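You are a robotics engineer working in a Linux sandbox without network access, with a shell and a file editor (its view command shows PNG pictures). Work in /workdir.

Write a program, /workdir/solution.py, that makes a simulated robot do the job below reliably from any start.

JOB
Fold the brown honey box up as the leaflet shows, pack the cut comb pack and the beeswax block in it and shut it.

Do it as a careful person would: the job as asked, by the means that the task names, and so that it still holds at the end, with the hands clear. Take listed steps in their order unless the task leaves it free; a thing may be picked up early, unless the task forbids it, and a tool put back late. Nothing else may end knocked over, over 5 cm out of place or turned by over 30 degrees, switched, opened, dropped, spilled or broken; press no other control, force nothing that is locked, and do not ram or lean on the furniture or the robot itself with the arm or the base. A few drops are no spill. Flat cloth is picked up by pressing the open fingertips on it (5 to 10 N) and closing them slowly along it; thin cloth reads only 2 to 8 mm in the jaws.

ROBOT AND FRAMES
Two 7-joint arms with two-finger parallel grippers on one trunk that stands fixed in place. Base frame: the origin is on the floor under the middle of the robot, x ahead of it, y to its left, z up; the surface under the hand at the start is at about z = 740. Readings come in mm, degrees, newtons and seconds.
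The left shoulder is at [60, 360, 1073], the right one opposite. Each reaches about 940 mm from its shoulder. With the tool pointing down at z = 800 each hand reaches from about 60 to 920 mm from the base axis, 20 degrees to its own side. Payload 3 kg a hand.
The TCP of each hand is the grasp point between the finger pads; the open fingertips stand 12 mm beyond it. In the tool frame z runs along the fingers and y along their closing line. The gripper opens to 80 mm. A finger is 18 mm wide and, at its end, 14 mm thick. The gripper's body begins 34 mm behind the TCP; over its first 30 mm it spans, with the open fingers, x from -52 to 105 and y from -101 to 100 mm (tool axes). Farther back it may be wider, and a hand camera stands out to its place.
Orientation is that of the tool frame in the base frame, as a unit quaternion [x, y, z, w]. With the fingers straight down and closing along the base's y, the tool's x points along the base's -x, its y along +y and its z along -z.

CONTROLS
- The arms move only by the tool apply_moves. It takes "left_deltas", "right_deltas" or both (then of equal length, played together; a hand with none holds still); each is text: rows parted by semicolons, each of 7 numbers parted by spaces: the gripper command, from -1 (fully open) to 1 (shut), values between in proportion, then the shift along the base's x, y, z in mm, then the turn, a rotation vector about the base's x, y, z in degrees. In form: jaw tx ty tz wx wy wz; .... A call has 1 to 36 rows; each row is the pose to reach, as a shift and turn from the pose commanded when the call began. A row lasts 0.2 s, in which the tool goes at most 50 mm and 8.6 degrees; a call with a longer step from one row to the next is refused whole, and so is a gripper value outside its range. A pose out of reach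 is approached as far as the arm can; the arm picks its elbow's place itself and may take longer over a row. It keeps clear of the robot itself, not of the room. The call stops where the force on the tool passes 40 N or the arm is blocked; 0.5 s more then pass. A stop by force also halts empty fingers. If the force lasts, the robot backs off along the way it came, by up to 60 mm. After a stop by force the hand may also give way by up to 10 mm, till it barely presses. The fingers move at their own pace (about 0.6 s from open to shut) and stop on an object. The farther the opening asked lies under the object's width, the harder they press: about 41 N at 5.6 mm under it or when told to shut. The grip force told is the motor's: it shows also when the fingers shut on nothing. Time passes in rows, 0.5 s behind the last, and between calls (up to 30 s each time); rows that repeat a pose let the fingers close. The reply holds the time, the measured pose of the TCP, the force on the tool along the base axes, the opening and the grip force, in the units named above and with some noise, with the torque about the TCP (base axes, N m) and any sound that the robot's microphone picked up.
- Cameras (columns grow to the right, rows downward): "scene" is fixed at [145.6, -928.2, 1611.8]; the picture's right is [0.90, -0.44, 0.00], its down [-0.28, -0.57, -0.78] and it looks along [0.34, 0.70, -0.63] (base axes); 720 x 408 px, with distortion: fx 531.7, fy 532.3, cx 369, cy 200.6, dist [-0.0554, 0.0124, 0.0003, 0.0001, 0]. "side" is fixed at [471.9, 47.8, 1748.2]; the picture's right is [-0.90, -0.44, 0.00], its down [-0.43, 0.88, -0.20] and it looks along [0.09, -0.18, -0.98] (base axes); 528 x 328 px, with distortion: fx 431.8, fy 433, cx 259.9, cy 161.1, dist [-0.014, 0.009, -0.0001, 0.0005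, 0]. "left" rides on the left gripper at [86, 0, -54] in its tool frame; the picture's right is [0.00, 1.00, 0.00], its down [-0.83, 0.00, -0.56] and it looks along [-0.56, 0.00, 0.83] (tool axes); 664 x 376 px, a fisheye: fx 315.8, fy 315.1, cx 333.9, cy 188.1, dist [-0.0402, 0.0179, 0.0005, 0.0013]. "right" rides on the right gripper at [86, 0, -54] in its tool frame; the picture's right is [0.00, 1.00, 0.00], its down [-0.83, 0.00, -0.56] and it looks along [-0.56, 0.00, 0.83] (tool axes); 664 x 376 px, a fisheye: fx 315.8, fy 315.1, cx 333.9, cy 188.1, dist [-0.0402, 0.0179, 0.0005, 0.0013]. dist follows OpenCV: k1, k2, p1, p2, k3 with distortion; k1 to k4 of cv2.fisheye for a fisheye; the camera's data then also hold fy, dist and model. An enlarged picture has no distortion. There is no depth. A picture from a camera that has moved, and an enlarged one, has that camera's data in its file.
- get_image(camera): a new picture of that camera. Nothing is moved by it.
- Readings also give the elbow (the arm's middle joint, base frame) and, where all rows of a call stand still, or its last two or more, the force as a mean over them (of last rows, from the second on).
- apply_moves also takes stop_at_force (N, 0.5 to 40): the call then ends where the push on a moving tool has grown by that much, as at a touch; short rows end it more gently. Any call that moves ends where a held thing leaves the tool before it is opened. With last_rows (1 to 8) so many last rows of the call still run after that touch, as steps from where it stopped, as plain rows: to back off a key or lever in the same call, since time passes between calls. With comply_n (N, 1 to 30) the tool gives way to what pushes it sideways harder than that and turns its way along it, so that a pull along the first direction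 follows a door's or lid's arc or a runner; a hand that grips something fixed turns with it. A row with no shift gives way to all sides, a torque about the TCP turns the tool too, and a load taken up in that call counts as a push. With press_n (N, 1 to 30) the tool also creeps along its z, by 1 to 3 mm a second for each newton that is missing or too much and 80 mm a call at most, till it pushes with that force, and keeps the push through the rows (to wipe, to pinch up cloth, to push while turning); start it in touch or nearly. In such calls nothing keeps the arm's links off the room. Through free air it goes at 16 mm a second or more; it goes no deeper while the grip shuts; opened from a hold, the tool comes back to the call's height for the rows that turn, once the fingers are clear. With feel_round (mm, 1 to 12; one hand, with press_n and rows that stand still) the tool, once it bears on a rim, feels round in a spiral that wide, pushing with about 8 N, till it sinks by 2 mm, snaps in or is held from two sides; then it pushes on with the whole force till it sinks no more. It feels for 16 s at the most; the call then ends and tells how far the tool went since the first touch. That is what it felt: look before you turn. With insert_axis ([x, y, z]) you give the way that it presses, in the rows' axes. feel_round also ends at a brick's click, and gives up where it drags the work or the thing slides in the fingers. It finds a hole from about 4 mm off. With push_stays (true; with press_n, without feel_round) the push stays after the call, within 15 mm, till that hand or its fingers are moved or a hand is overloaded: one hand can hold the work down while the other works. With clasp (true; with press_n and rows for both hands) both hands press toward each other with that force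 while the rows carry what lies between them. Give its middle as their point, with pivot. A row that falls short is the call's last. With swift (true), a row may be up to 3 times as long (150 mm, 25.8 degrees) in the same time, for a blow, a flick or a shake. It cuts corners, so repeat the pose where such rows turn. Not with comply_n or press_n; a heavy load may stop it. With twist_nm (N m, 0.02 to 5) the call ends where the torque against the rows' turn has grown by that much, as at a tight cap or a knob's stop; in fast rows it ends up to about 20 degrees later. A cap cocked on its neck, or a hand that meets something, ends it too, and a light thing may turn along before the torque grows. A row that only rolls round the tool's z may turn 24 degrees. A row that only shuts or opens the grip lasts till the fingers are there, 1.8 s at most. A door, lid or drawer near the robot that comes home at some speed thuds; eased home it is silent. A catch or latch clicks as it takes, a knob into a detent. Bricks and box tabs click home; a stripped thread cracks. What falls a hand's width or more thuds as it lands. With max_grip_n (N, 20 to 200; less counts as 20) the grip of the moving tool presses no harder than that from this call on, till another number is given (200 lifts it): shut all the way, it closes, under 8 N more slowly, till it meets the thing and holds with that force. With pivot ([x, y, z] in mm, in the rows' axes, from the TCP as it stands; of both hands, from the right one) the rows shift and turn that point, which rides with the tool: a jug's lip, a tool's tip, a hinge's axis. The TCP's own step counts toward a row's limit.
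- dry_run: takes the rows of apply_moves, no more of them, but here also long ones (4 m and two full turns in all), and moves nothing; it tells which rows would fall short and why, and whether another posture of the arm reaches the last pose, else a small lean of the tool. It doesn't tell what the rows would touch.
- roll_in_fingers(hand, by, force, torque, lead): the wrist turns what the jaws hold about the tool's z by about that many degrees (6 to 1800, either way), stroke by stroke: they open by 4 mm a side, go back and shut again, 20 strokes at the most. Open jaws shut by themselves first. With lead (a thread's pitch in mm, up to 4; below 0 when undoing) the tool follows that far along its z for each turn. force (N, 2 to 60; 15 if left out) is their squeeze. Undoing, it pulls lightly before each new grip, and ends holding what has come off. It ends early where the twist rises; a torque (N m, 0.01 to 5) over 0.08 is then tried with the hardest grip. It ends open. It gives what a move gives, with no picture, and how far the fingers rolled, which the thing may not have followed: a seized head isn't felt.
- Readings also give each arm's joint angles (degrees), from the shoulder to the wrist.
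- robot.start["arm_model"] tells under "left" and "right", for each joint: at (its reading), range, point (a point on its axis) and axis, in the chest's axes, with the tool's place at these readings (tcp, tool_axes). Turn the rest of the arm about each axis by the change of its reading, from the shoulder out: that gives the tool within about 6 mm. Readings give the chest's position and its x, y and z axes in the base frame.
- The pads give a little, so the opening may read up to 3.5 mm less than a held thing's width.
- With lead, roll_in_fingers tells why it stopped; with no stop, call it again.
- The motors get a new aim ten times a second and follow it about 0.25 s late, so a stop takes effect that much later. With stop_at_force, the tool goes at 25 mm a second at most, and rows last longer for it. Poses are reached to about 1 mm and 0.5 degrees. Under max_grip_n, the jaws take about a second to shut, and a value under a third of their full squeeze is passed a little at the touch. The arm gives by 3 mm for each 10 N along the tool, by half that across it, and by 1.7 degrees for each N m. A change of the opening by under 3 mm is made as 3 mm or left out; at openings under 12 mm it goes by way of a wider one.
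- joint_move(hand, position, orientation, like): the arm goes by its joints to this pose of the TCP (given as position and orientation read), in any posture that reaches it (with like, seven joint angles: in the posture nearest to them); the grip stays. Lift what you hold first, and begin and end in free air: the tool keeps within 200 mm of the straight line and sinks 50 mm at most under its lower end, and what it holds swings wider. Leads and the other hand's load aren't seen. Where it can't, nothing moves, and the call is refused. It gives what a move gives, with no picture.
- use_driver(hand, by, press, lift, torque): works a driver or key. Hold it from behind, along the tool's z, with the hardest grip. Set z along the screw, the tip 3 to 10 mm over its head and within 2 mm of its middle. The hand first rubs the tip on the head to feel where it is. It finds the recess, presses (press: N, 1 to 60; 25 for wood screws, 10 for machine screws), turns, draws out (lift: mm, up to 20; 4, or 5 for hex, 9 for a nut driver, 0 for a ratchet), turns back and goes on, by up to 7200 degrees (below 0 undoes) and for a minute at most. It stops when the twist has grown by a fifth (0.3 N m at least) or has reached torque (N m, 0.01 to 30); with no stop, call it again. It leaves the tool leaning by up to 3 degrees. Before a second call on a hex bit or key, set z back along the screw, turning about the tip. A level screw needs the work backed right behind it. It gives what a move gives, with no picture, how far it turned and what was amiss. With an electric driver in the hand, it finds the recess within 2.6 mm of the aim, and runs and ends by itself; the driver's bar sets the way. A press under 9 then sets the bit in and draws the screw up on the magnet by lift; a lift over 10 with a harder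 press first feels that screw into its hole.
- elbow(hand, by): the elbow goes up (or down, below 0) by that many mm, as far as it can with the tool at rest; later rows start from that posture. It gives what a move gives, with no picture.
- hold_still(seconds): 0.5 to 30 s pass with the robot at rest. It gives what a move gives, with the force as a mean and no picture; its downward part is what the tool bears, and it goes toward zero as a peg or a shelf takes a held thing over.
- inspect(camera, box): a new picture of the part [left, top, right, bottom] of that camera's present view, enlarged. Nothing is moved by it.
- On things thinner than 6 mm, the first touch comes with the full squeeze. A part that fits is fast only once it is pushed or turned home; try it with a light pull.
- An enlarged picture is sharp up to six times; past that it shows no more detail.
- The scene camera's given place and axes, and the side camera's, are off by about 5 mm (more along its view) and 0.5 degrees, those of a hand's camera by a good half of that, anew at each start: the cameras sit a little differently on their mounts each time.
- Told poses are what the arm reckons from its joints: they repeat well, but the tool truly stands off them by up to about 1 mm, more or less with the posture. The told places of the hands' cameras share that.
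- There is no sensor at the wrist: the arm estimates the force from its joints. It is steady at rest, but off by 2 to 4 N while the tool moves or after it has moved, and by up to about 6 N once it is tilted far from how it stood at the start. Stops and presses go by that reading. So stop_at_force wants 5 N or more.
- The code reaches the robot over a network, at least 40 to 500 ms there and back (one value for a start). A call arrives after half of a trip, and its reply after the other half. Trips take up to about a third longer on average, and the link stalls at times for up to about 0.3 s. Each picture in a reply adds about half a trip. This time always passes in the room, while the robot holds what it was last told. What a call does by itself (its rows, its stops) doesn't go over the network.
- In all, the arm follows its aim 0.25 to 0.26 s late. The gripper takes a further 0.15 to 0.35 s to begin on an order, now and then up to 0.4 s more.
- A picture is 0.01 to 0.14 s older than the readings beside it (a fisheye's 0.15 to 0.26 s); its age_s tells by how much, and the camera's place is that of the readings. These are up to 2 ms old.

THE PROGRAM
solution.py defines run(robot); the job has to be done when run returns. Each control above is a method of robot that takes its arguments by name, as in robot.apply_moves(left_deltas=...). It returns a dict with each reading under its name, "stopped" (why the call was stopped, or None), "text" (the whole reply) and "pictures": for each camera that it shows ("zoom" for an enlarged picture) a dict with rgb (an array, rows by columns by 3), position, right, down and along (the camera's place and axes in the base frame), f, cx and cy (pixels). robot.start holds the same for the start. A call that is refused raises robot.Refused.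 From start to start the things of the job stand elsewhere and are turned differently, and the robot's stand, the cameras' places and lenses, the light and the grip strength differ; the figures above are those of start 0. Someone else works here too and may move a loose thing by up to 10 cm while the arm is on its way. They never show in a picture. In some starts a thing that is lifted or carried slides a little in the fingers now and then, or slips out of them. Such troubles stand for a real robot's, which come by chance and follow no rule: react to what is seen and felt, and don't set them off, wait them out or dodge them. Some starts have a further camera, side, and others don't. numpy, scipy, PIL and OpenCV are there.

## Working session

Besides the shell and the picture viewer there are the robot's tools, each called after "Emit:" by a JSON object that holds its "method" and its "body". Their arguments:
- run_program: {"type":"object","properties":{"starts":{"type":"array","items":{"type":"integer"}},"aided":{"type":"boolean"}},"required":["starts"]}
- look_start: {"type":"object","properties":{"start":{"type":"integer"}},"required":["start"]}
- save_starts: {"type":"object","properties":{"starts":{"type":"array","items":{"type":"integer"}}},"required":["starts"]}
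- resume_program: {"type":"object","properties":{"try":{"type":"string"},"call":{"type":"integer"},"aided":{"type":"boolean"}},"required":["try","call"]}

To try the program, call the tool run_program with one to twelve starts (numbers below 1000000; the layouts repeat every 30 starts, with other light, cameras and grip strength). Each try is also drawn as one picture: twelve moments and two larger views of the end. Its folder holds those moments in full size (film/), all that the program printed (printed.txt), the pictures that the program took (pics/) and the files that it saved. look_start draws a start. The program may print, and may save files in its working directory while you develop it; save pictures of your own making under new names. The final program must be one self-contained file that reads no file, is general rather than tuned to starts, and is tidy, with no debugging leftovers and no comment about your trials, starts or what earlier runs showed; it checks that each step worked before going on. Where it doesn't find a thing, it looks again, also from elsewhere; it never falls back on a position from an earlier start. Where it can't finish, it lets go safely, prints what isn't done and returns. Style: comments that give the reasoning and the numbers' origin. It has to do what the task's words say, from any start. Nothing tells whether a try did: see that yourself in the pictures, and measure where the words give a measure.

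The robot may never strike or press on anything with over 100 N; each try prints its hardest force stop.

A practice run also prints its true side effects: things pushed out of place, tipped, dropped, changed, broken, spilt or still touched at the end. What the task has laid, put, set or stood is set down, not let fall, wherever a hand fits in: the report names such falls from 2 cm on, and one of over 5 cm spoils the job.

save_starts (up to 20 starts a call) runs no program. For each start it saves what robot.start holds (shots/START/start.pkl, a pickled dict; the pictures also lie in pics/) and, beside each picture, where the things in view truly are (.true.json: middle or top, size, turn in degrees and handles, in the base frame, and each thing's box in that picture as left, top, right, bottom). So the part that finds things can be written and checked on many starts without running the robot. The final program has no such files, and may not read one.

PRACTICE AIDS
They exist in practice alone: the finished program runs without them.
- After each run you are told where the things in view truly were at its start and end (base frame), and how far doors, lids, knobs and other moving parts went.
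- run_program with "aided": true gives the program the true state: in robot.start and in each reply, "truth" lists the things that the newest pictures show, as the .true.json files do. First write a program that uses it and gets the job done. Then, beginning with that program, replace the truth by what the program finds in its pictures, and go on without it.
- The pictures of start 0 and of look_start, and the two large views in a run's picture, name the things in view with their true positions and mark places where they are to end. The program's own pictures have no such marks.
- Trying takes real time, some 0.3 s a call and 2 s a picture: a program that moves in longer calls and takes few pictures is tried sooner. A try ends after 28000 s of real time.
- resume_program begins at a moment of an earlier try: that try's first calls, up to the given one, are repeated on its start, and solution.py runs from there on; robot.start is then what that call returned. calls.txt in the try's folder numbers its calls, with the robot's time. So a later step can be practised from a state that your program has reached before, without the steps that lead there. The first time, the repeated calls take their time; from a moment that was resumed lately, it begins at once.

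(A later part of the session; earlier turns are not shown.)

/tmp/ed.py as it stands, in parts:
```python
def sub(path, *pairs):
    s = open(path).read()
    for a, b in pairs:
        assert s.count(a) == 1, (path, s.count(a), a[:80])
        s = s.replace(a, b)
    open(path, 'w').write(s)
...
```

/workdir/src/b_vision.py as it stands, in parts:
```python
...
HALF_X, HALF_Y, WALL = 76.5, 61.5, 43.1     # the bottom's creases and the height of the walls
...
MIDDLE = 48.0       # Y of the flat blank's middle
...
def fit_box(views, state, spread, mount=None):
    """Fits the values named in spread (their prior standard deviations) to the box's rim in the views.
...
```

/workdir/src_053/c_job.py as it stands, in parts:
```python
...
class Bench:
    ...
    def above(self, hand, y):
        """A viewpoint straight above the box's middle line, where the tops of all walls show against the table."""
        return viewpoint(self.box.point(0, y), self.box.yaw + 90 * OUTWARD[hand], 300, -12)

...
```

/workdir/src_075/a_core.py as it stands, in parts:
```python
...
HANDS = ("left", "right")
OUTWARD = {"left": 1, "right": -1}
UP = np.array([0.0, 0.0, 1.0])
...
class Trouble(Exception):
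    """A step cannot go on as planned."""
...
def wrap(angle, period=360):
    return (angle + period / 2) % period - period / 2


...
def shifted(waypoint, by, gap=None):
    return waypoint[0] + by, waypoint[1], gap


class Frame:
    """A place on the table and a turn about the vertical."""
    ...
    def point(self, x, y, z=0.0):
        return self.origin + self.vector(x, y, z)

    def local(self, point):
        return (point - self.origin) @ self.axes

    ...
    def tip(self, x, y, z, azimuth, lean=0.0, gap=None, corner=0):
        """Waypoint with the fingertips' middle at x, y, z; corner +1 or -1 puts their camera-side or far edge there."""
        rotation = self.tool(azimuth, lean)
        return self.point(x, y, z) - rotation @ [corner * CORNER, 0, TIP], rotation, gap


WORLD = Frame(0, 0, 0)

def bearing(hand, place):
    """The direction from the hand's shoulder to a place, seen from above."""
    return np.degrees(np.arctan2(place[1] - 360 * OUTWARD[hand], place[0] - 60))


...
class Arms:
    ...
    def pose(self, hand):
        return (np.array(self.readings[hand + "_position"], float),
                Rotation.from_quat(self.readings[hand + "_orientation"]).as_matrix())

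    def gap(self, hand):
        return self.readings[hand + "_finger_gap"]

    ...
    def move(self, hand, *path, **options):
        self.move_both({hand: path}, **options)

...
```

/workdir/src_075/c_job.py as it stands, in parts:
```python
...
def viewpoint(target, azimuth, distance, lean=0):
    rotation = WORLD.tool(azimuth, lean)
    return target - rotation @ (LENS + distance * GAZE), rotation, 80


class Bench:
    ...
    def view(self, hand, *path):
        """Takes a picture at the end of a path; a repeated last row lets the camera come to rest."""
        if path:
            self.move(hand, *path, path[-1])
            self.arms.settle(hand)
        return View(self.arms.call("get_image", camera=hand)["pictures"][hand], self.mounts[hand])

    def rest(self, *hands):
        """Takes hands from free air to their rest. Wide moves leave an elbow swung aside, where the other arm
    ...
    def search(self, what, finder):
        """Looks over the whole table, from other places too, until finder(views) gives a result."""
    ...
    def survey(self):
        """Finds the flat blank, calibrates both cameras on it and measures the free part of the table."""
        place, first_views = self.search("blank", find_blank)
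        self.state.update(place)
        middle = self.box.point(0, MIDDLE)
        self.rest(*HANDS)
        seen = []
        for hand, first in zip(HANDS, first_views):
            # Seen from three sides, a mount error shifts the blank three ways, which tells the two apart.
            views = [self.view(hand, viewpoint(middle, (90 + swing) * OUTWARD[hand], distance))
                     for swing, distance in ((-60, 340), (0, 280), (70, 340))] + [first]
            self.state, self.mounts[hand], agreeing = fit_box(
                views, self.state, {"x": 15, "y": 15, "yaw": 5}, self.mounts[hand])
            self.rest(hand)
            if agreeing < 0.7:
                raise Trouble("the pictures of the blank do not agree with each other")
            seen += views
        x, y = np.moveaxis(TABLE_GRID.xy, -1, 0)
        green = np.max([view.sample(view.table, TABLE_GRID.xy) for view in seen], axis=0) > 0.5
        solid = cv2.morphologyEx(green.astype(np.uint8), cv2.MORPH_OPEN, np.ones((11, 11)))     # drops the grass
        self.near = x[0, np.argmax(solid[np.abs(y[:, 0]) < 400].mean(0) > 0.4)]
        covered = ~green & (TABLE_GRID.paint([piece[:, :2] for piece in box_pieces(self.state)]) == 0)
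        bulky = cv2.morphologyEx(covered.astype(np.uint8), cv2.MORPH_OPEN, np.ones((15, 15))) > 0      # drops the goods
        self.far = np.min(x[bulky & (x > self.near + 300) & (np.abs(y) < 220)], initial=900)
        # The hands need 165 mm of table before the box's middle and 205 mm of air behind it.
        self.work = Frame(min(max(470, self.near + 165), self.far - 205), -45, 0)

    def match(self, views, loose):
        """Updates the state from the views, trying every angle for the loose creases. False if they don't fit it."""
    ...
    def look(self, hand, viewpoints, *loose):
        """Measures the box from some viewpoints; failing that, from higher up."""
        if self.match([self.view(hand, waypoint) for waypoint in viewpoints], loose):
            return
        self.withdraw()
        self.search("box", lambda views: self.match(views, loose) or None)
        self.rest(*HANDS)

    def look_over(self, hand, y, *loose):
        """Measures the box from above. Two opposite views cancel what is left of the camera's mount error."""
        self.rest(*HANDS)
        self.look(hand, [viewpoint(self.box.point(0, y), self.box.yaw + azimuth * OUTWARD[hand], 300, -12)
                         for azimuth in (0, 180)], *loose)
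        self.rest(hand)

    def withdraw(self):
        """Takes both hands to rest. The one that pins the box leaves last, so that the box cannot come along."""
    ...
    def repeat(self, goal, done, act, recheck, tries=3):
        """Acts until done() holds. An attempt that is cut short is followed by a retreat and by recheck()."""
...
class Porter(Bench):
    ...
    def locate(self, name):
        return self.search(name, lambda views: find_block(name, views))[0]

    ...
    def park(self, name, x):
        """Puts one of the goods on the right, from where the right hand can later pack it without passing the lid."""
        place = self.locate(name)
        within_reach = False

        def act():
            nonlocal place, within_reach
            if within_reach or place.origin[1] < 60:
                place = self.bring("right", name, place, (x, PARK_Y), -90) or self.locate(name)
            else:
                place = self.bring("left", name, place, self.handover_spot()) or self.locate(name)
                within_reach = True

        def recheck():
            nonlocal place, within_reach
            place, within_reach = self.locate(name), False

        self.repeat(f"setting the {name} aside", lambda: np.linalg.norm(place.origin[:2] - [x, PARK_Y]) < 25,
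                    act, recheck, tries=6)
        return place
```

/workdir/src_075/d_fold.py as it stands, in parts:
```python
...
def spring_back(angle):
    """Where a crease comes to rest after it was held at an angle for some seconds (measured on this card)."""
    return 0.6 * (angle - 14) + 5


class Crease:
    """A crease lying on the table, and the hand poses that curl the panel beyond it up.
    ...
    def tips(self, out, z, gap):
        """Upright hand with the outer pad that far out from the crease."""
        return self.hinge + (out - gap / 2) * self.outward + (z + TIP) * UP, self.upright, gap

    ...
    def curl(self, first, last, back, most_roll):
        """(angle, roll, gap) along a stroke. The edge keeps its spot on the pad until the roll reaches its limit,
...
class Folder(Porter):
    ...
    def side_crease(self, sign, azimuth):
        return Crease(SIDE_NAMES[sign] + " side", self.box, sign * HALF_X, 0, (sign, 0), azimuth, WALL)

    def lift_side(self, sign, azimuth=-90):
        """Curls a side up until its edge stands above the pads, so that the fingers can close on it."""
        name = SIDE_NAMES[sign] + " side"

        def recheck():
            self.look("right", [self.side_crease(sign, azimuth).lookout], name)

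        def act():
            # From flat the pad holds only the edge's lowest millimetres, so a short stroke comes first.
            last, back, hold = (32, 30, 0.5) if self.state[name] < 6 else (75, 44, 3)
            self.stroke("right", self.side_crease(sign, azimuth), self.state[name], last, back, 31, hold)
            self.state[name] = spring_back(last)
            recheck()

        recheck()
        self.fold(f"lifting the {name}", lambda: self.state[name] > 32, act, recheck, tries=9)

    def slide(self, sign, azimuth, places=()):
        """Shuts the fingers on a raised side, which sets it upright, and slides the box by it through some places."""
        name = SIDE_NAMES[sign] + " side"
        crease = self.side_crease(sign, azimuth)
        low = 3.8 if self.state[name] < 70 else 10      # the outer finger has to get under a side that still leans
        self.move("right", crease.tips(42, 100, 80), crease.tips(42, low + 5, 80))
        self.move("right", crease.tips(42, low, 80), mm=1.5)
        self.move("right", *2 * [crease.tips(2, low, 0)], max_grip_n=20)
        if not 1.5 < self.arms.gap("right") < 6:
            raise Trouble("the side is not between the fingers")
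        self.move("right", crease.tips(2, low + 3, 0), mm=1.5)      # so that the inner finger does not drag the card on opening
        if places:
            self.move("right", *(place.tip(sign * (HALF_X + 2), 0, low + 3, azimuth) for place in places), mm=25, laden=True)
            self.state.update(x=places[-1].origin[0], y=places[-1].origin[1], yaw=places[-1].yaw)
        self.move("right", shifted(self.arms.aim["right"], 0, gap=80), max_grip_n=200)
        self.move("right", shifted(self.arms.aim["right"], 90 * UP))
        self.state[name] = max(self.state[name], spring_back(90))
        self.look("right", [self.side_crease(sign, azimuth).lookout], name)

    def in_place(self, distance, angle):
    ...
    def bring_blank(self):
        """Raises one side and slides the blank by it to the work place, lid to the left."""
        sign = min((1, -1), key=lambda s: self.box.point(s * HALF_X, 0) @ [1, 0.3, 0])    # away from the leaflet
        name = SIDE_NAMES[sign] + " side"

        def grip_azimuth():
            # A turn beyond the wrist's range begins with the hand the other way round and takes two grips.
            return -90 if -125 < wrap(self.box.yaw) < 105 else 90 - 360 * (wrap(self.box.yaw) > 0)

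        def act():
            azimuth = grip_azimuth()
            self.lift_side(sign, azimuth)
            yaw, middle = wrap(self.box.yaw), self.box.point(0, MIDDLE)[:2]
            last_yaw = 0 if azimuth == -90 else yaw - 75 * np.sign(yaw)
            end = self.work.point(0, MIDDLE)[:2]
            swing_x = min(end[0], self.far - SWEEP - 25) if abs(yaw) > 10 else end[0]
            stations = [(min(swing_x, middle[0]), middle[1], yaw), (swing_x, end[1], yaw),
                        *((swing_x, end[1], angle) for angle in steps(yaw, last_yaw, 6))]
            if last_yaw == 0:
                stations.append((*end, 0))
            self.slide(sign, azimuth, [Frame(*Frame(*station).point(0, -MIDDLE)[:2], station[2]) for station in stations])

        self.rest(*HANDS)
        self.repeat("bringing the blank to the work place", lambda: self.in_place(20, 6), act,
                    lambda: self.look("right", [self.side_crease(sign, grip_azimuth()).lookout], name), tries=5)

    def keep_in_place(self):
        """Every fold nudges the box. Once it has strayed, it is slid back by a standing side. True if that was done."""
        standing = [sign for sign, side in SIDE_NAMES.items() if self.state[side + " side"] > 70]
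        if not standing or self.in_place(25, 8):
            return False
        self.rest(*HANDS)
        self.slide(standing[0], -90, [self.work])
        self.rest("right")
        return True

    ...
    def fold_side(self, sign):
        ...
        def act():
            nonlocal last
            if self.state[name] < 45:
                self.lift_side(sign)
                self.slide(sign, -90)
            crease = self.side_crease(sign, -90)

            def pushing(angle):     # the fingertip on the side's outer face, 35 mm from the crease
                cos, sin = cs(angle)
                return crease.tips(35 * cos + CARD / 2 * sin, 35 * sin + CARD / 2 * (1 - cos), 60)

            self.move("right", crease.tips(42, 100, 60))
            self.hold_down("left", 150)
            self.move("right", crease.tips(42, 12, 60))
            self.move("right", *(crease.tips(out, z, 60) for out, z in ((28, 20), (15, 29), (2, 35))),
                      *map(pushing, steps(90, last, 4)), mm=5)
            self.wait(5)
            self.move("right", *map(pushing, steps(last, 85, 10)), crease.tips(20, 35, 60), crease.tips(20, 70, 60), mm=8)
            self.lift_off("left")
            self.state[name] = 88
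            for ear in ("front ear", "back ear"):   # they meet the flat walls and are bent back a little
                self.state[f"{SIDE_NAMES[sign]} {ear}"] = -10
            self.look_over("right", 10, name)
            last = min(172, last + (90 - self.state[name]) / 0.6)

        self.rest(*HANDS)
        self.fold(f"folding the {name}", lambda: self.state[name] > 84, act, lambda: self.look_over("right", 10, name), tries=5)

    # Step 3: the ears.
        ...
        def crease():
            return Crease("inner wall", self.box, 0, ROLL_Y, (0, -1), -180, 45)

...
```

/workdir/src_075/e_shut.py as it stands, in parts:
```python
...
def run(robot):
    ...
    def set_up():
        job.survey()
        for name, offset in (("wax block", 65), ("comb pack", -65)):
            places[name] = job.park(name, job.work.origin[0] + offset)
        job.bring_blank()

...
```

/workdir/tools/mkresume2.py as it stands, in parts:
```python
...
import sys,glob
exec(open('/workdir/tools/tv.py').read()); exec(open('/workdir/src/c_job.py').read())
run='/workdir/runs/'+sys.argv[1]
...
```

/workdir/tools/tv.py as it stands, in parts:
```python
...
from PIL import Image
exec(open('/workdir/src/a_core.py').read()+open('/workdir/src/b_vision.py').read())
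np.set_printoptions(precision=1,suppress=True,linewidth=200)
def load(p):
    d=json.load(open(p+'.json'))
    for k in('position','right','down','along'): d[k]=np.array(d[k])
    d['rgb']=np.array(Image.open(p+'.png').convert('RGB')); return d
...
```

```bash
cd /workdir && cat > tools/t_reach.py <<'EOF'
import json, sys, glob, pickle
import numpy as np
sys.path.insert(0, '/workdir')
src = ''.join(open(f).read() for f in sorted(glob.glob('/workdir/src/[a-e]_*.py')))
exec(src)
def wrist(hand, wp):
    return np.linalg.norm(wp[0] - 210 * wp[1][:, 2] - [60, 360 * OUTWARD[hand], 1073])
def truth(n):
    out = {}
    for f in glob.glob(f'/workdir/shots/{n}/pics/*.true.json'):
        d = json.load(open(f))
        for t in (d if isinstance(d, list) else d.get('things', [])):
            out[t['name']] = t
    return out
for n in range(30):
    t = truth(n)
    b = t['brown honey box']
    box = Frame(*b['centre'][:2], b['yaw'])
    if 'brown honey box lid' in t or 'brown honey box back wall' in t:
        p = t.get('brown honey box back wall', t.get('brown honey box lid'))['centre']
        if box.local(np.array(p))[1] < 0:
            box = Frame(*b['centre'][:2], wrap(b['yaw'] + 180))
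    sign = min((1, -1), key=lambda s: box.point(s * HALF_X, 0) @ [1, 0.3, 0])
    az = -90 if -125 < wrap(box.yaw) < 105 else 90 - 360 * (wrap(box.yaw) > 0)
    c = Crease('s', box, sign * HALF_X, 0, (sign, 0), az, WALL)
    mid = box.point(0, MIDDLE)
    sv = [max(wrist(h, viewpoint(mid, (90 + s) * OUTWARD[h], d)) for s, d in ((-60, 340), (0, 280), (70, 340))) for h in HANDS]
    stroke = max(wrist('right', c.pose(r, g, 44, -8)) for _, r, g in c.curl(10, 75, 44, 31))
    goods = []
    for k in ('cut comb pack', 'beeswax block'):
        if k in t:
            p = np.array(t[k]['centre'])
            h = 'right' if p[1] < 60 else 'left'
            goods.append((h[0], int(p[0]), int(p[1]), int(wrist(h, WORLD.tip(p[0], p[1], 9, 0)))))
    print(n, np.round(box.origin[:2]), int(box.yaw), 'survey', np.round(sv), 'lookout', int(wrist('right', c.lookout)), 'stroke', int(stroke), goods)
EOF
python3 tools/t_reach.py
```

```text
0 [515. -39.] -77 survey [677. 650.] lookout 584 stroke 590 [('l', 624, 174, 602), ('r', 462, -265, 425)]
1 [507.  98.] -113 survey [618. 696.] lookout 700 stroke 695 [('l', 499, 313, 453), ('r', 479, -99, 504)]
2 [577. -33.] -58 survey [715. 708.] lookout 614 stroke 627 [('l', 516, 313, 469), ('r', 757, -168, 730)]
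3 [538.  86.] -99 survey [650. 724.] lookout 705 stroke 702 [('l', 524, 250, 487), ('r', 471, -151, 472)]
4 [ 445. -176.] -86 survey [712. 533.] lookout 454 stroke 463 [('l', 444, 139, 454), ('r', 389, -361, 344)]
5 [481. -61.] -90 survey [668. 606.] lookout 556 stroke 559 [('l', 527, 220, 498), ('r', 529, -324, 481)]
6 [562. 153.] 74 survey [557. 724.] lookout 777 stroke 769 [('l', 342, 330, 301), ('r', 426, -185, 418)]
7 [477. 108.] 118 survey [514. 612.] lookout 607 stroke 666 [('l', 517, 340, 468), ('r', 451, -145, 457)]
8 [639.  39.] 140 survey [702. 704.] lookout 722 stroke 728 [('l', 649, 354, 597), ('r', 573, -238, 537)]
9 [619.  63.] -89 survey [730. 784.] lookout 740 stroke 740 [('l', 568, 324, 519), ('r', 708, -135, 693)]
10 [540. 204.] 62 survey [525. 754.] lookout 805 stroke 796 [('l', 707, 337, 655), ('r', 474, -95, 501)]
11 [520.  70.] -161 survey [629. 653.] lookout 689 stroke 684 [('l', 321, 114, 372), ('r', 379, -272, 346)]
12 [400.  83.] -69 survey [516. 629.] lookout 528 stroke 612 [('l', 327, 283, 295), ('r', 423, -177, 419)]
13 [464.  21.] -169 survey [604. 575.] lookout 611 stroke 608 [('l', 510, 227, 480), ('r', 393, -244, 366)]
14 [489.  65.] -116 survey [617. 661.] lookout 665 stroke 660 [('l', 482, 302, 437), ('r', 602, -248, 562)]
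15 [490.  56.] -107 survey [621. 663.] lookout 655 stroke 651 [('l', 677, 151, 659), ('r', 422, -243, 393)]
16 [535.   7.] 106 survey [605. 598.] lookout 626 stroke 632 [('l', 579, 220, 547), ('r', 522, -169, 510)]
17 [425.  59.] -109 survey [564. 612.] lookout 616 stroke 612 [('l', 515, 274, 474), ('r', 466, -137, 474)]
18 [451. -31.] -81 survey [622. 598.] lookout 547 stroke 551 [('l', 480, 270, 441), ('r', 431, -219, 409)]
19 [438.  25.] -111 survey [593. 601.] lookout 599 stroke 596 [('l', 588, 242, 550), ('r', 435, -240, 406)]
20 [379. -36.] -113 survey [583. 519.] lookout 516 stroke 514 [('l', 481, 194, 463), ('r', 341, -330, 300)]
21 [472.  45.] 102 survey [531. 572.] lookout 618 stroke 617 [('l', 326, 191, 331), ('r', 379, -202, 370)]
22 [468.  85.] -79 survey [580. 677.] lookout 643 stroke 645 [('l', 522, 446, 480), ('r', 469, -136, 477)]
23 [406. 117.] -151 survey [514. 601.] lookout 648 stroke 644 [('l', 460, 320, 414), ('r', 314, -88, 385)]
24 [473. 143.] 107 survey [488. 636.] lookout 618 stroke 704 [('l', 476, 308, 431), ('r', 470, -103, 494)]
25 [587. -10.] -165 survey [723. 671.] lookout 694 stroke 688 [('l', 478, 308, 433), ('r', 414, -60, 475)]
26 [417. 133.] -59 survey [506. 678.] lookout 586 stroke 652 [('l', 407, 322, 363), ('r', 304, -71, 391)]
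27 [550. -29.] -54 survey [686. 686.] lookout 596 stroke 608 [('l', 577, 223, 544), ('r', 454, -324, 408)]
28 [544. -92.] 104 survey [670. 561.] lookout 577 stroke 581 [('l', 515, 209, 490), ('r', 624, -321, 574)]
29 [600. -17.] -74 survey [738. 734.] lookout 660 stroke 666 [('l', 606, 234, 569), ('r', 471, -196, 454)]
```

```bash
cd /workdir && cat tools/ed.py && cat > /tmp/e1.py <<'EOF'
exec(open('/workdir/tools/ed.py').read())
sub('src/a_core.py',
('''def bearing(hand, place):
    """The direction from the hand's shoulder to a place, seen from above."""
    return np.degrees(np.arctan2(place[1] - 360 * OUTWARD[hand], place[0] - 60))
''',
'''def from_shoulder(hand, place):
    """The way from the hand's shoulder to a place, seen from above."""
    return place[:2] - [60, 360 * OUTWARD[hand]]


def bearing(hand, place):
    return np.degrees(np.arctan2(*from_shoulder(hand, place)[::-1]))


def within_reach(hand, waypoint):
    """Draws a waypoint in until the wrist, 210 mm behind the TCP, is some way inside its reach of 800 mm."""
    way = from_shoulder(hand, waypoint[0] - 210 * waypoint[1][:, 2])
    return shifted(waypoint, np.append(way, 0) * min(0, 770 / np.linalg.norm(way) - 1), waypoint[2])
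'''))
sub('src/c_job.py',
('''        if path:
            self.move(hand, *path, path[-1])
''',
'''        if path:
            self.move(hand, *(within_reach(hand, waypoint) for waypoint in (*path, path[-1])))
'''),
('''            self.state, self.mounts[hand], agreeing = fit_box(
                views, self.state, {"x": 15, "y": 15, "yaw": 5}, self.mounts[hand])
            self.rest(hand)
            if agreeing < 0.7:
                raise Trouble("the pictures of the blank do not agree with each other")
            seen += views
''',
'''            state, mount, agreeing = fit_box(views, self.state, {"x": 15, "y": 15, "yaw": 5}, self.mounts[hand])
            if agreeing < 0.7:
                raise Trouble("the pictures of the blank do not agree with each other")
            self.state, self.mounts[hand] = state, mount
            self.rest(hand)
            seen += views
'''),
('''        if self.match([self.view(hand, waypoint) for waypoint in viewpoints], loose):
            return
        self.withdraw()
''',
'''        try:
            if self.match([self.view(hand, waypoint) for waypoint in viewpoints], loose):
                return
        except Trouble as trouble:
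            print(f"looking at the box: {trouble}")
        self.withdraw()
'''),
('''        within_reach = False

        def act():
            nonlocal place, within_reach
            if within_reach or place.origin[1] < 60:
''',
'''        handed_over = False

        def act():
            nonlocal place, handed_over
            if handed_over or place.origin[1] < 60:
'''),
('''                within_reach = True
''', '''                handed_over = True
'''),
('''            nonlocal place, within_reach
            place, within_reach = self.locate(name), False
''',
'''            nonlocal place, handed_over
            place, handed_over = self.locate(name), False
'''))
sub('src/d_fold.py',
('''    def lift_side(self, sign, azimuth=-90):
''', '''    def lift_side(self, sign, hand="right", azimuth=-90):
'''),
('''            self.look("right", [self.side_crease(sign, azimuth).lookout], name)

        def act():
            # From flat''',
'''            self.look(hand, [self.side_crease(sign, azimuth).lookout], name)

        def act():
            # From flat'''),
('''self.stroke("right", self.side_crease(sign, azimuth), self.state[name], last, back, 31, hold)''',
 '''self.stroke(hand, self.side_crease(sign, azimuth), self.state[name], last, back, 31, hold)'''),
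('''    def slide(self, sign, azimuth, places=()):
''', '''    def slide(self, sign, places=(), hand="right", azimuth=-90):
'''),
('''        self.move("right", crease.tips(42, 100, 80), crease.tips(42, low + 5, 80))
        self.move("right", crease.tips(42, low, 80), mm=1.5)
        self.move("right", *2 * [crease.tips(2, low, 0)], max_grip_n=20)
        if not 1.5 < self.arms.gap("right") < 6:
            raise Trouble("the side is not between the fingers")
        self.move("right", crease.tips(2, low + 3, 0), mm=1.5)      # so that the inner finger does not drag the card on opening
        if places:
            self.move("right", *(place.tip(sign * (HALF_X + 2), 0, low + 3, azimuth) for place in places), mm=25, laden=True)
            self.state.update(x=places[-1].origin[0], y=places[-1].origin[1], yaw=places[-1].yaw)
        self.move("right", shifted(self.arms.aim["right"], 0, gap=80), max_grip_n=200)
        self.move("right", shifted(self.arms.aim["right"], 90 * UP))
        self.state[name] = max(self.state[name], spring_back(90))
        self.look("right", [self.side_crease(sign, azimuth).lookout], name)
''',
'''        self.move(hand, crease.tips(42, 100, 80), crease.tips(42, low + 5, 80))
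        self.move(hand, crease.tips(42, low, 80), mm=1.5)
        self.move(hand, *2 * [crease.tips(2, low, 0)], max_grip_n=20)
        if not 1.5 < self.arms.gap(hand) < 6:
            raise Trouble("the side is not between the fingers")
        self.move(hand, crease.tips(2, low + 3, 0), mm=1.5)     # so that the inner finger does not drag the card on opening
        if places:
            self.move(hand, *(place.tip(sign * (HALF_X + 2), 0, low + 3, azimuth) for place in places), mm=25, laden=True)
            self.state.update(x=places[-1].origin[0], y=places[-1].origin[1], yaw=places[-1].yaw)
        self.move(hand, shifted(self.arms.aim[hand], 0, gap=80), max_grip_n=200)
        self.move(hand, shifted(self.arms.aim[hand], 90 * UP))
        self.state[name] = max(self.state[name], spring_back(90))
        self.look(hand, [self.side_crease(sign, azimuth).lookout], name)
'''),
('''        def grip_azimuth():
            # A turn beyond the wrist's range begins with the hand the other way round and takes two grips.
            return -90 if -125 < wrap(self.box.yaw) < 105 else 90 - 360 * (wrap(self.box.yaw) > 0)

        def act():
            azimuth = grip_azimuth()
            self.lift_side(sign, azimuth)
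            yaw, middle = wrap(self.box.yaw), self.box.point(0, MIDDLE)[:2]
            last_yaw = 0 if azimuth == -90 else yaw - 75 * np.sign(yaw)
''',
'''        def act():
            yaw, origin = wrap(self.box.yaw), self.box.origin
            # Curling leans the wrist some 70 mm farther out, so the left hand fetches a blank that lies far to its side.
            hand = "left" if origin[1] > 0 and np.linalg.norm(from_shoulder("right", origin)) > 710 else "right"
            # A turn beyond the wrist's range begins with the hand the other way round and takes two grips.
            direct = -105 < OUTWARD[hand] * yaw < 125
            azimuth = OUTWARD[hand] * (90 if direct else -90)
            self.rest(*set(HANDS) - {hand})
            self.lift_side(sign, hand, azimuth)
            yaw, middle = wrap(self.box.yaw), self.box.point(0, MIDDLE)[:2]
            last_yaw = 0 if direct else yaw - 75 * np.sign(yaw)
'''),
('''            self.slide(sign, azimuth, [Frame(*Frame(*station).point(0, -MIDDLE)[:2], station[2]) for station in stations])
''',
'''            places = [Frame(*Frame(*station).point(0, -MIDDLE)[:2], station[2]) for station in stations]
            self.slide(sign, places, hand, azimuth)
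'''),
('''                    lambda: self.look("right", [self.side_crease(sign, grip_azimuth()).lookout], name), tries=5)
''',
'''                    lambda: self.look_over("right", 10, name), tries=5)
'''),
('''self.slide(standing[0], -90, [self.work])''', '''self.slide(standing[0], [self.work])'''),
('''                self.slide(sign, -90)
''', '''                self.slide(sign)
'''))
sub('src/e_shut.py',
('''        job.survey()
''', '''        job.repeat("surveying the table", lambda: job.work is not None, job.survey, lambda: None)
'''))
EOF
python3 /tmp/e1.py && diff -r src src_075 | head -150; cat dev/smoke.py
```

```text
def sub(path, *pairs):
    s = open(path).read()
    for a, b in pairs:
        assert s.count(a) == 1, (path, s.count(a), a[:80])
        s = s.replace(a, b)
    open(path, 'w').write(s)
def between(path, first, last, new):
    """replace from the start of `first` up to (not including) `last`"""
    s = open(path).read()
    assert s.count(first) == 1, (path, s.count(first), first)
    i = s.index(first); j = s.index(last, i + 1) if last else len(s)
    open(path, 'w').write(s[:i] + new + s[j:])
diff -r src/a_core.py src_075/a_core.py
81,85d80
< def from_shoulder(hand, place):
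<     """The way from the hand's shoulder to a place, seen from above."""
<     return place[:2] - [60, 360 * OUTWARD[hand]]
< 
< 
87,93c82,83
<     return np.degrees(np.arctan2(*from_shoulder(hand, place)[::-1]))
< 
< 
< def within_reach(hand, waypoint):
<     """Draws a waypoint in until the wrist, 210 mm behind the TCP, is some way inside its reach of 800 mm."""
<     way = from_shoulder(hand, waypoint[0] - 210 * waypoint[1][:, 2])
<     return shifted(waypoint, np.append(way, 0) * min(0, 770 / np.linalg.norm(way) - 1), waypoint[2])
---
>     """The direction from the hand's shoulder to a place, seen from above."""
>     return np.degrees(np.arctan2(place[1] - 360 * OUTWARD[hand], place[0] - 60))
diff -r src/c_job.py src_075/c_job.py
36c36
<             self.move(hand, *(within_reach(hand, waypoint) for waypoint in (*path, path[-1])))
---
>             self.move(hand, *path, path[-1])
82c82,84
<             state, mount, agreeing = fit_box(views, self.state, {"x": 15, "y": 15, "yaw": 5}, self.mounts[hand])
---
>             self.state, self.mounts[hand], agreeing = fit_box(
>                 views, self.state, {"x": 15, "y": 15, "yaw": 5}, self.mounts[hand])
>             self.rest(hand)
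85,86d86
<             self.state, self.mounts[hand] = state, mount
<             self.rest(hand)
123,127c123,124
<         try:
<             if self.match([self.view(hand, waypoint) for waypoint in viewpoints], loose):
<                 return
<         except Trouble as trouble:
<             print(f"looking at the box: {trouble}")
---
>         if self.match([self.view(hand, waypoint) for waypoint in viewpoints], loose):
>             return
262c259
<         handed_over = False
---
>         within_reach = False
265,266c262,263
<             nonlocal place, handed_over
<             if handed_over or place.origin[1] < 60:
---
>             nonlocal place, within_reach
>             if within_reach or place.origin[1] < 60:
270c267
<                 handed_over = True
---
>                 within_reach = True
273,274c270,271
<             nonlocal place, handed_over
<             place, handed_over = self.locate(name), False
---
>             nonlocal place, within_reach
>             place, within_reach = self.locate(name), False
diff -r src/d_fold.py src_075/d_fold.py
115c115
<     def lift_side(self, sign, hand="right", azimuth=-90):
---
>     def lift_side(self, sign, azimuth=-90):
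120c120
<             self.look(hand, [self.side_crease(sign, azimuth).lookout], name)
---
>             self.look("right", [self.side_crease(sign, azimuth).lookout], name)
125c125
<             self.stroke(hand, self.side_crease(sign, azimuth), self.state[name], last, back, 31, hold)
---
>             self.stroke("right", self.side_crease(sign, azimuth), self.state[name], last, back, 31, hold)
132c132
<     def slide(self, sign, places=(), hand="right", azimuth=-90):
---
>     def slide(self, sign, azimuth, places=()):
137,140c137,140
<         self.move(hand, crease.tips(42, 100, 80), crease.tips(42, low + 5, 80))
<         self.move(hand, crease.tips(42, low, 80), mm=1.5)
<         self.move(hand, *2 * [crease.tips(2, low, 0)], max_grip_n=20)
<         if not 1.5 < self.arms.gap(hand) < 6:
---
>         self.move("right", crease.tips(42, 100, 80), crease.tips(42, low + 5, 80))
>         self.move("right", crease.tips(42, low, 80), mm=1.5)
>         self.move("right", *2 * [crease.tips(2, low, 0)], max_grip_n=20)
>         if not 1.5 < self.arms.gap("right") < 6:
142c142
<         self.move(hand, crease.tips(2, low + 3, 0), mm=1.5)     # so that the inner finger does not drag the card on opening
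---
>         self.move("right", crease.tips(2, low + 3, 0), mm=1.5)      # so that the inner finger does not drag the card on opening
144c144
<             self.move(hand, *(place.tip(sign * (HALF_X + 2), 0, low + 3, azimuth) for place in places), mm=25, laden=True)
---
>             self.move("right", *(place.tip(sign * (HALF_X + 2), 0, low + 3, azimuth) for place in places), mm=25, laden=True)
146,147c146,147
<         self.move(hand, shifted(self.arms.aim[hand], 0, gap=80), max_grip_n=200)
<         self.move(hand, shifted(self.arms.aim[hand], 90 * UP))
---
>         self.move("right", shifted(self.arms.aim["right"], 0, gap=80), max_grip_n=200)
>         self.move("right", shifted(self.arms.aim["right"], 90 * UP))
149c149
<         self.look(hand, [self.side_crease(sign, azimuth).lookout], name)
---
>         self.look("right", [self.side_crease(sign, azimuth).lookout], name)
159,162c159
<         def act():
<             yaw, origin = wrap(self.box.yaw), self.box.origin
<             # Curling leans the wrist some 70 mm farther out, so the left hand fetches a blank that lies far to its side.
<             hand = "left" if origin[1] > 0 and np.linalg.norm(from_shoulder("right", origin)) > 710 else "right"
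---
>         def grip_azimuth():
164,167c161,165
<             direct = -105 < OUTWARD[hand] * yaw < 125
<             azimuth = OUTWARD[hand] * (90 if direct else -90)
<             self.rest(*set(HANDS) - {hand})
<             self.lift_side(sign, hand, azimuth)
---
>             return -90 if -125 < wrap(self.box.yaw) < 105 else 90 - 360 * (wrap(self.box.yaw) > 0)
> 
>         def act():
>             azimuth = grip_azimuth()
>             self.lift_side(sign, azimuth)
169c167
<             last_yaw = 0 if direct else yaw - 75 * np.sign(yaw)
---
>             last_yaw = 0 if azimuth == -90 else yaw - 75 * np.sign(yaw)
176,177c174
<             places = [Frame(*Frame(*station).point(0, -MIDDLE)[:2], station[2]) for station in stations]
<             self.slide(sign, places, hand, azimuth)
---
>             self.slide(sign, azimuth, [Frame(*Frame(*station).point(0, -MIDDLE)[:2], station[2]) for station in stations])
181c178
<                     lambda: self.look_over("right", 10, name), tries=5)
---
>                     lambda: self.look("right", [self.side_crease(sign, grip_azimuth()).lookout], name), tries=5)
189c186
<         self.slide(standing[0], [self.work])
---
>         self.slide(standing[0], -90, [self.work])
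215c212
<                 self.slide(sign)
---
>                 self.slide(sign, -90)
diff -r src/e_shut.py src_075/e_shut.py
320c320
<         job.repeat("surveying the table", lambda: job.work is not None, job.survey, lambda: None)
---
>         job.survey()
import sys,os,runpy,numpy as np
sys.path.insert(0,'/workdir/dev'); from mock import Robot
os.makedirs('/tmp/mock',exist_ok=True); os.chdir('/tmp/mock'); open('log.txt','w')
G={'__name__':'x'}; exec(compile(open('/workdir/solution.py').read(),'solution.py','exec'),G)
Frame,Arms,Bench=G['Frame'],G['Arms'],G['Bench']
r=Robot(int(sys.argv[1]) if len(sys.argv)>1 else 5); T={t['name']:t for t in r.truth}
W={'comb pack':Frame(*T['cut comb pack']['centre'][:2],T['cut comb pack']['yaw']),'wax block':Frame(*T['beeswax block']['centre'][:2],T['beeswax block']['yaw'])}
held={}; am=r.apply_moves; job=[]
def apply_moves(**k):
    o=am(**k); o['text']='heard: click, click'
    for h in('left','right'):
        p=np.array(o[h+'_position']); g=o[h+'_finger_gap']; o[h+'_finger_force']=5
        if h in held:
            W[held[h]]=Frame(*p[:2],-90)
            if g>40: del held[h]
        for n,F in W.items():
            if g<1 and np.linalg.norm(F.origin[:2]-p[:2])<5 and p[2]<775 and 'max_grip_n' in k: held[h]=n
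        if h in held: o[h+'_finger_gap']=G['GOODS'][held[h]][1]
        elif g<1: o[h+'_finger_gap']=3 if k.get('max_grip_n')==20 else 0
    return o
r.apply_moves=apply_moves; r.joint_move=lambda **k: r.hold_still(seconds=1)
G['find_block']=lambda n,v,floor=0:W[n]
b=T['brown honey box']; G['find_blank']=lambda v:dict(x=b['centre'][0],y=b['centre'][1],yaw=b['yaw'])
G['fit_box']=lambda v,s,sp,m=None:(s,m,1.0); G['climb']=lambda v,l,g,p,s,m:s
_hf=G['Packer'].hold_front
def hf(s):
    try: _hf(s)
    except G['Trouble']: pass
G['Packer'].hold_front=hf
G['run'](r); print('time',r.st['time_s'],'calls',len(open('log.txt').readlines()))
```

```bash
cd /workdir && cat > /tmp/e2.py <<'EOF'
exec(open('/workdir/tools/ed.py').read())
sub('src/c_job.py',
('''            print(f"looking at the box: {trouble}")
        self.withdraw()
        self.search("box", lambda views: self.match(views, loose) or None)
''',
'''            print(f"looking at the box: {trouble}")
        self.withdraw()
        self.look_from_afar(*loose)

    def look_from_afar(self, *loose):
        self.search("box", lambda views: self.match(views, loose) or None)
'''))
sub('src/d_fold.py',
('''lambda: self.look_over("right", 10, name), tries=5)

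    def keep_in_place''', '''lambda: self.look_from_afar(name), tries=5)

    def keep_in_place'''))
EOF
python3 /tmp/e2.py && cat src/[a-e]_*.py > solution.py && for n in 5 10 6 8; do python3 dev/smoke.py $n 2>&1 | tail -3; done; cat dev/log.py
```

```text
Stopped: no success with pushing the comb pack aside. Not done: pack the goods, shut the lid.
time 1169.0999999999997 calls 0
Stopped: no success with pushing the comb pack aside. Not done: pack the goods, shut the lid.
time 1166.6999999999998 calls 0
Stopped: no success with pushing the comb pack aside. Not done: pack the goods, shut the lid.
time 1163.4999999999995 calls 0
Stopped: no success with pushing the comb pack aside. Not done: pack the goods, shut the lid.
time 1184.3 calls 0

# ---------------------------------------------------------------- development only
import traceback, pickle
np.set_printoptions(precision=1, suppress=True, linewidth=200)
TRUTH = {}
def note_truth(r):
    t = r.get('truth')
    if t:
        for x in (t['things'] if isinstance(t, dict) else t):
            TRUTH[x['name'].replace('brown honey box ', '') if x['name'] != 'lid' else 'jar lid'] = dict(x, t=id(t))
def true_frame(name='brown honey box'):
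    t = TRUTH[name]; c = np.array(t['centre'], float); yaw = t['yaw']
    l, w = TRUTH.get('lid'), TRUTH.get('back wall')
    if name == 'brown honey box' and l and w and l['t'] == t['t'] and abs(l['now']) < 3 and abs(w['now']) < 3:
        d = np.array(l['centre']) - c; yaw += np.clip(wrap(np.degrees(np.arctan2(-d[0], d[1])) - yaw), -.5, .5)
    return Frame(c[0], c[1], yaw)
def log(*a): open('log.txt', 'a').write(' '.join(str(x) for x in a) + '\n')
_call = Arms.call; _old = {}
def call(s, control, **k):
    r = _call(s, control, **k); note_truth(r); s.n = getattr(s, 'n', 0) + 1
    st = [f for f in traceback.extract_stack() if f.filename.endswith('solution.py') and f.name not in ('call', 'send', 'move', 'move_both', '<genexpr>', '<lambda>', 'wait', '<listcomp>')][-1]
    out = '%3d %6.1f %s:%d ' % (s.n, s.readings['time_s'], st.name, st.lineno)
    B = WORLD
    if 'brown honey box' in TRUTH:
        t = TRUTH['brown honey box']; B = true_frame(); out += 'box %.0f %.0f %.0f y%.1f t%.0f ' % (*t['centre'], B.yaw, t['tilt'])
    elif getattr(s, 'job', None) is not None and getattr(s.job, 'box', None) is not None: B = s.job.box
    for h in HANDS:
        if h + '_deltas' in k:
            p, R = s.pose(h); g = s.gap(h); a = B.local(p + R @ [0, -g / 2, TIP]); c = B.local(p + R @ [0, g / 2, TIP]); F = B.axes.T @ r[h + '_force']
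            out += '%s(%.1f %.1f %.1f)(%.1f %.1f %.1f) g%.1f f%.1f F(%.0f %.0f %.0f) ' % (h[0].upper(), *a, *c, g, s.grip(h), *F)
        elif abs(s.push(h)) > 7: out += '%sF%.0f ' % (h[0].upper(), s.push(h))
    if control != 'apply_moves': out += control + ' '
    for n, v in TRUTH.items():
        if 'now' in v and _old.get(n, 0) != round(v['now']): _old[n] = round(v['now']); out += '%s=%d ' % (''.join(w[0] for w in n.split()), _old[n])
    if control == 'joint_move' or st.name == 'rest' or 'out of reach' in r['text']: out += ' '.join(str(np.round(s.readings[h + '_joint angles']).astype(int)) for h in HANDS).replace('  ', ' ')
    if r.get('stopped'): out += 'STOP ' + r['stopped'][:90]
    for l in r['text'].split('\n'):
        if 'heard' in l or 'out of reach' in l: out += ' ' + l[:150]
    log(out)
    if control == 'get_image' and r.get('truth'): pickle.dump((s.n, k['camera'], s.readings['time_s'], dict(TRUTH), [s.pose(h) for h in HANDS]), open('truth.pkl', 'ab'))
    return r
Arms.call = call
TN = {n: n.replace('wing', 'lid wing').replace('flap', 'lid flap') for n in CREASES}
def errs(s):
    out = 'SEE %.1f %.1f y%.1f ' % tuple(s.state[k] for k in PLACE)
    if 'brown honey box' in TRUTH:
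        B = true_frame(); out += 'err(%.1f %.1f %.1f) ' % (*B.local(s.box.origin)[:2], wrap(s.box.yaw - B.yaw))
    return out + ' '.join('%s=%.0f/%s' % (''.join(w[0] for w in TN[n].split()), s.state[n], '%.0f' % TRUTH[TN[n]]['now'] if TN[n] in TRUTH else '?') for n in CREASES if abs(s.state[n]) > 2 or abs(TRUTH.get(TN[n], {}).get('now', 0)) > 2)
_fit = fit_box; AG = []
def fit_box(*a, **k):
    r = _fit(*a, **k); AG.append('%.2f' % r[2]); return r
_match = Bench.match
def match(s, views, loose):
    AG.clear(); before = dict(s.state); r = _match(s, views, loose); log('   ', errs(s), 'ag', *AG, r)
    pickle.dump((s.arms.n, before, loose, dict(s.state), s.mounts, len(views)), open('looks.pkl', 'ab')); return r
Bench.match = match
_survey = Bench.survey
def survey(s):
    s.arms.job = s; note_truth(s.arms.robot.start); _survey(s); log('   ', errs(s), 'ag', *AG, s.mounts, 'near far', s.near, s.far)
Bench.survey = survey
_find = find_block
def find_block(name, views, floor=0.0):
    F = _find(name, views, floor); t = TRUTH.get({'comb pack': 'cut comb pack', 'wax block': 'beeswax block'}[name])
    log('    FIND', name, F and (F.origin[:2], round(F.yaw)), *(('err', F.origin[:2] - t['centre'][:2], round(wrap(F.yaw - t['yaw'], 180), 1)) if F and t else ())); return F
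_run = run
def run(robot):
    try: _run(robot)
    except Exception as e: print('ERR', repr(e)[:200], [f.lineno for f in traceback.extract_tb(e.__traceback__)])
```

```bash
cd /workdir && ./mkd && cp -r src src_076
```

```text
(no output)
```

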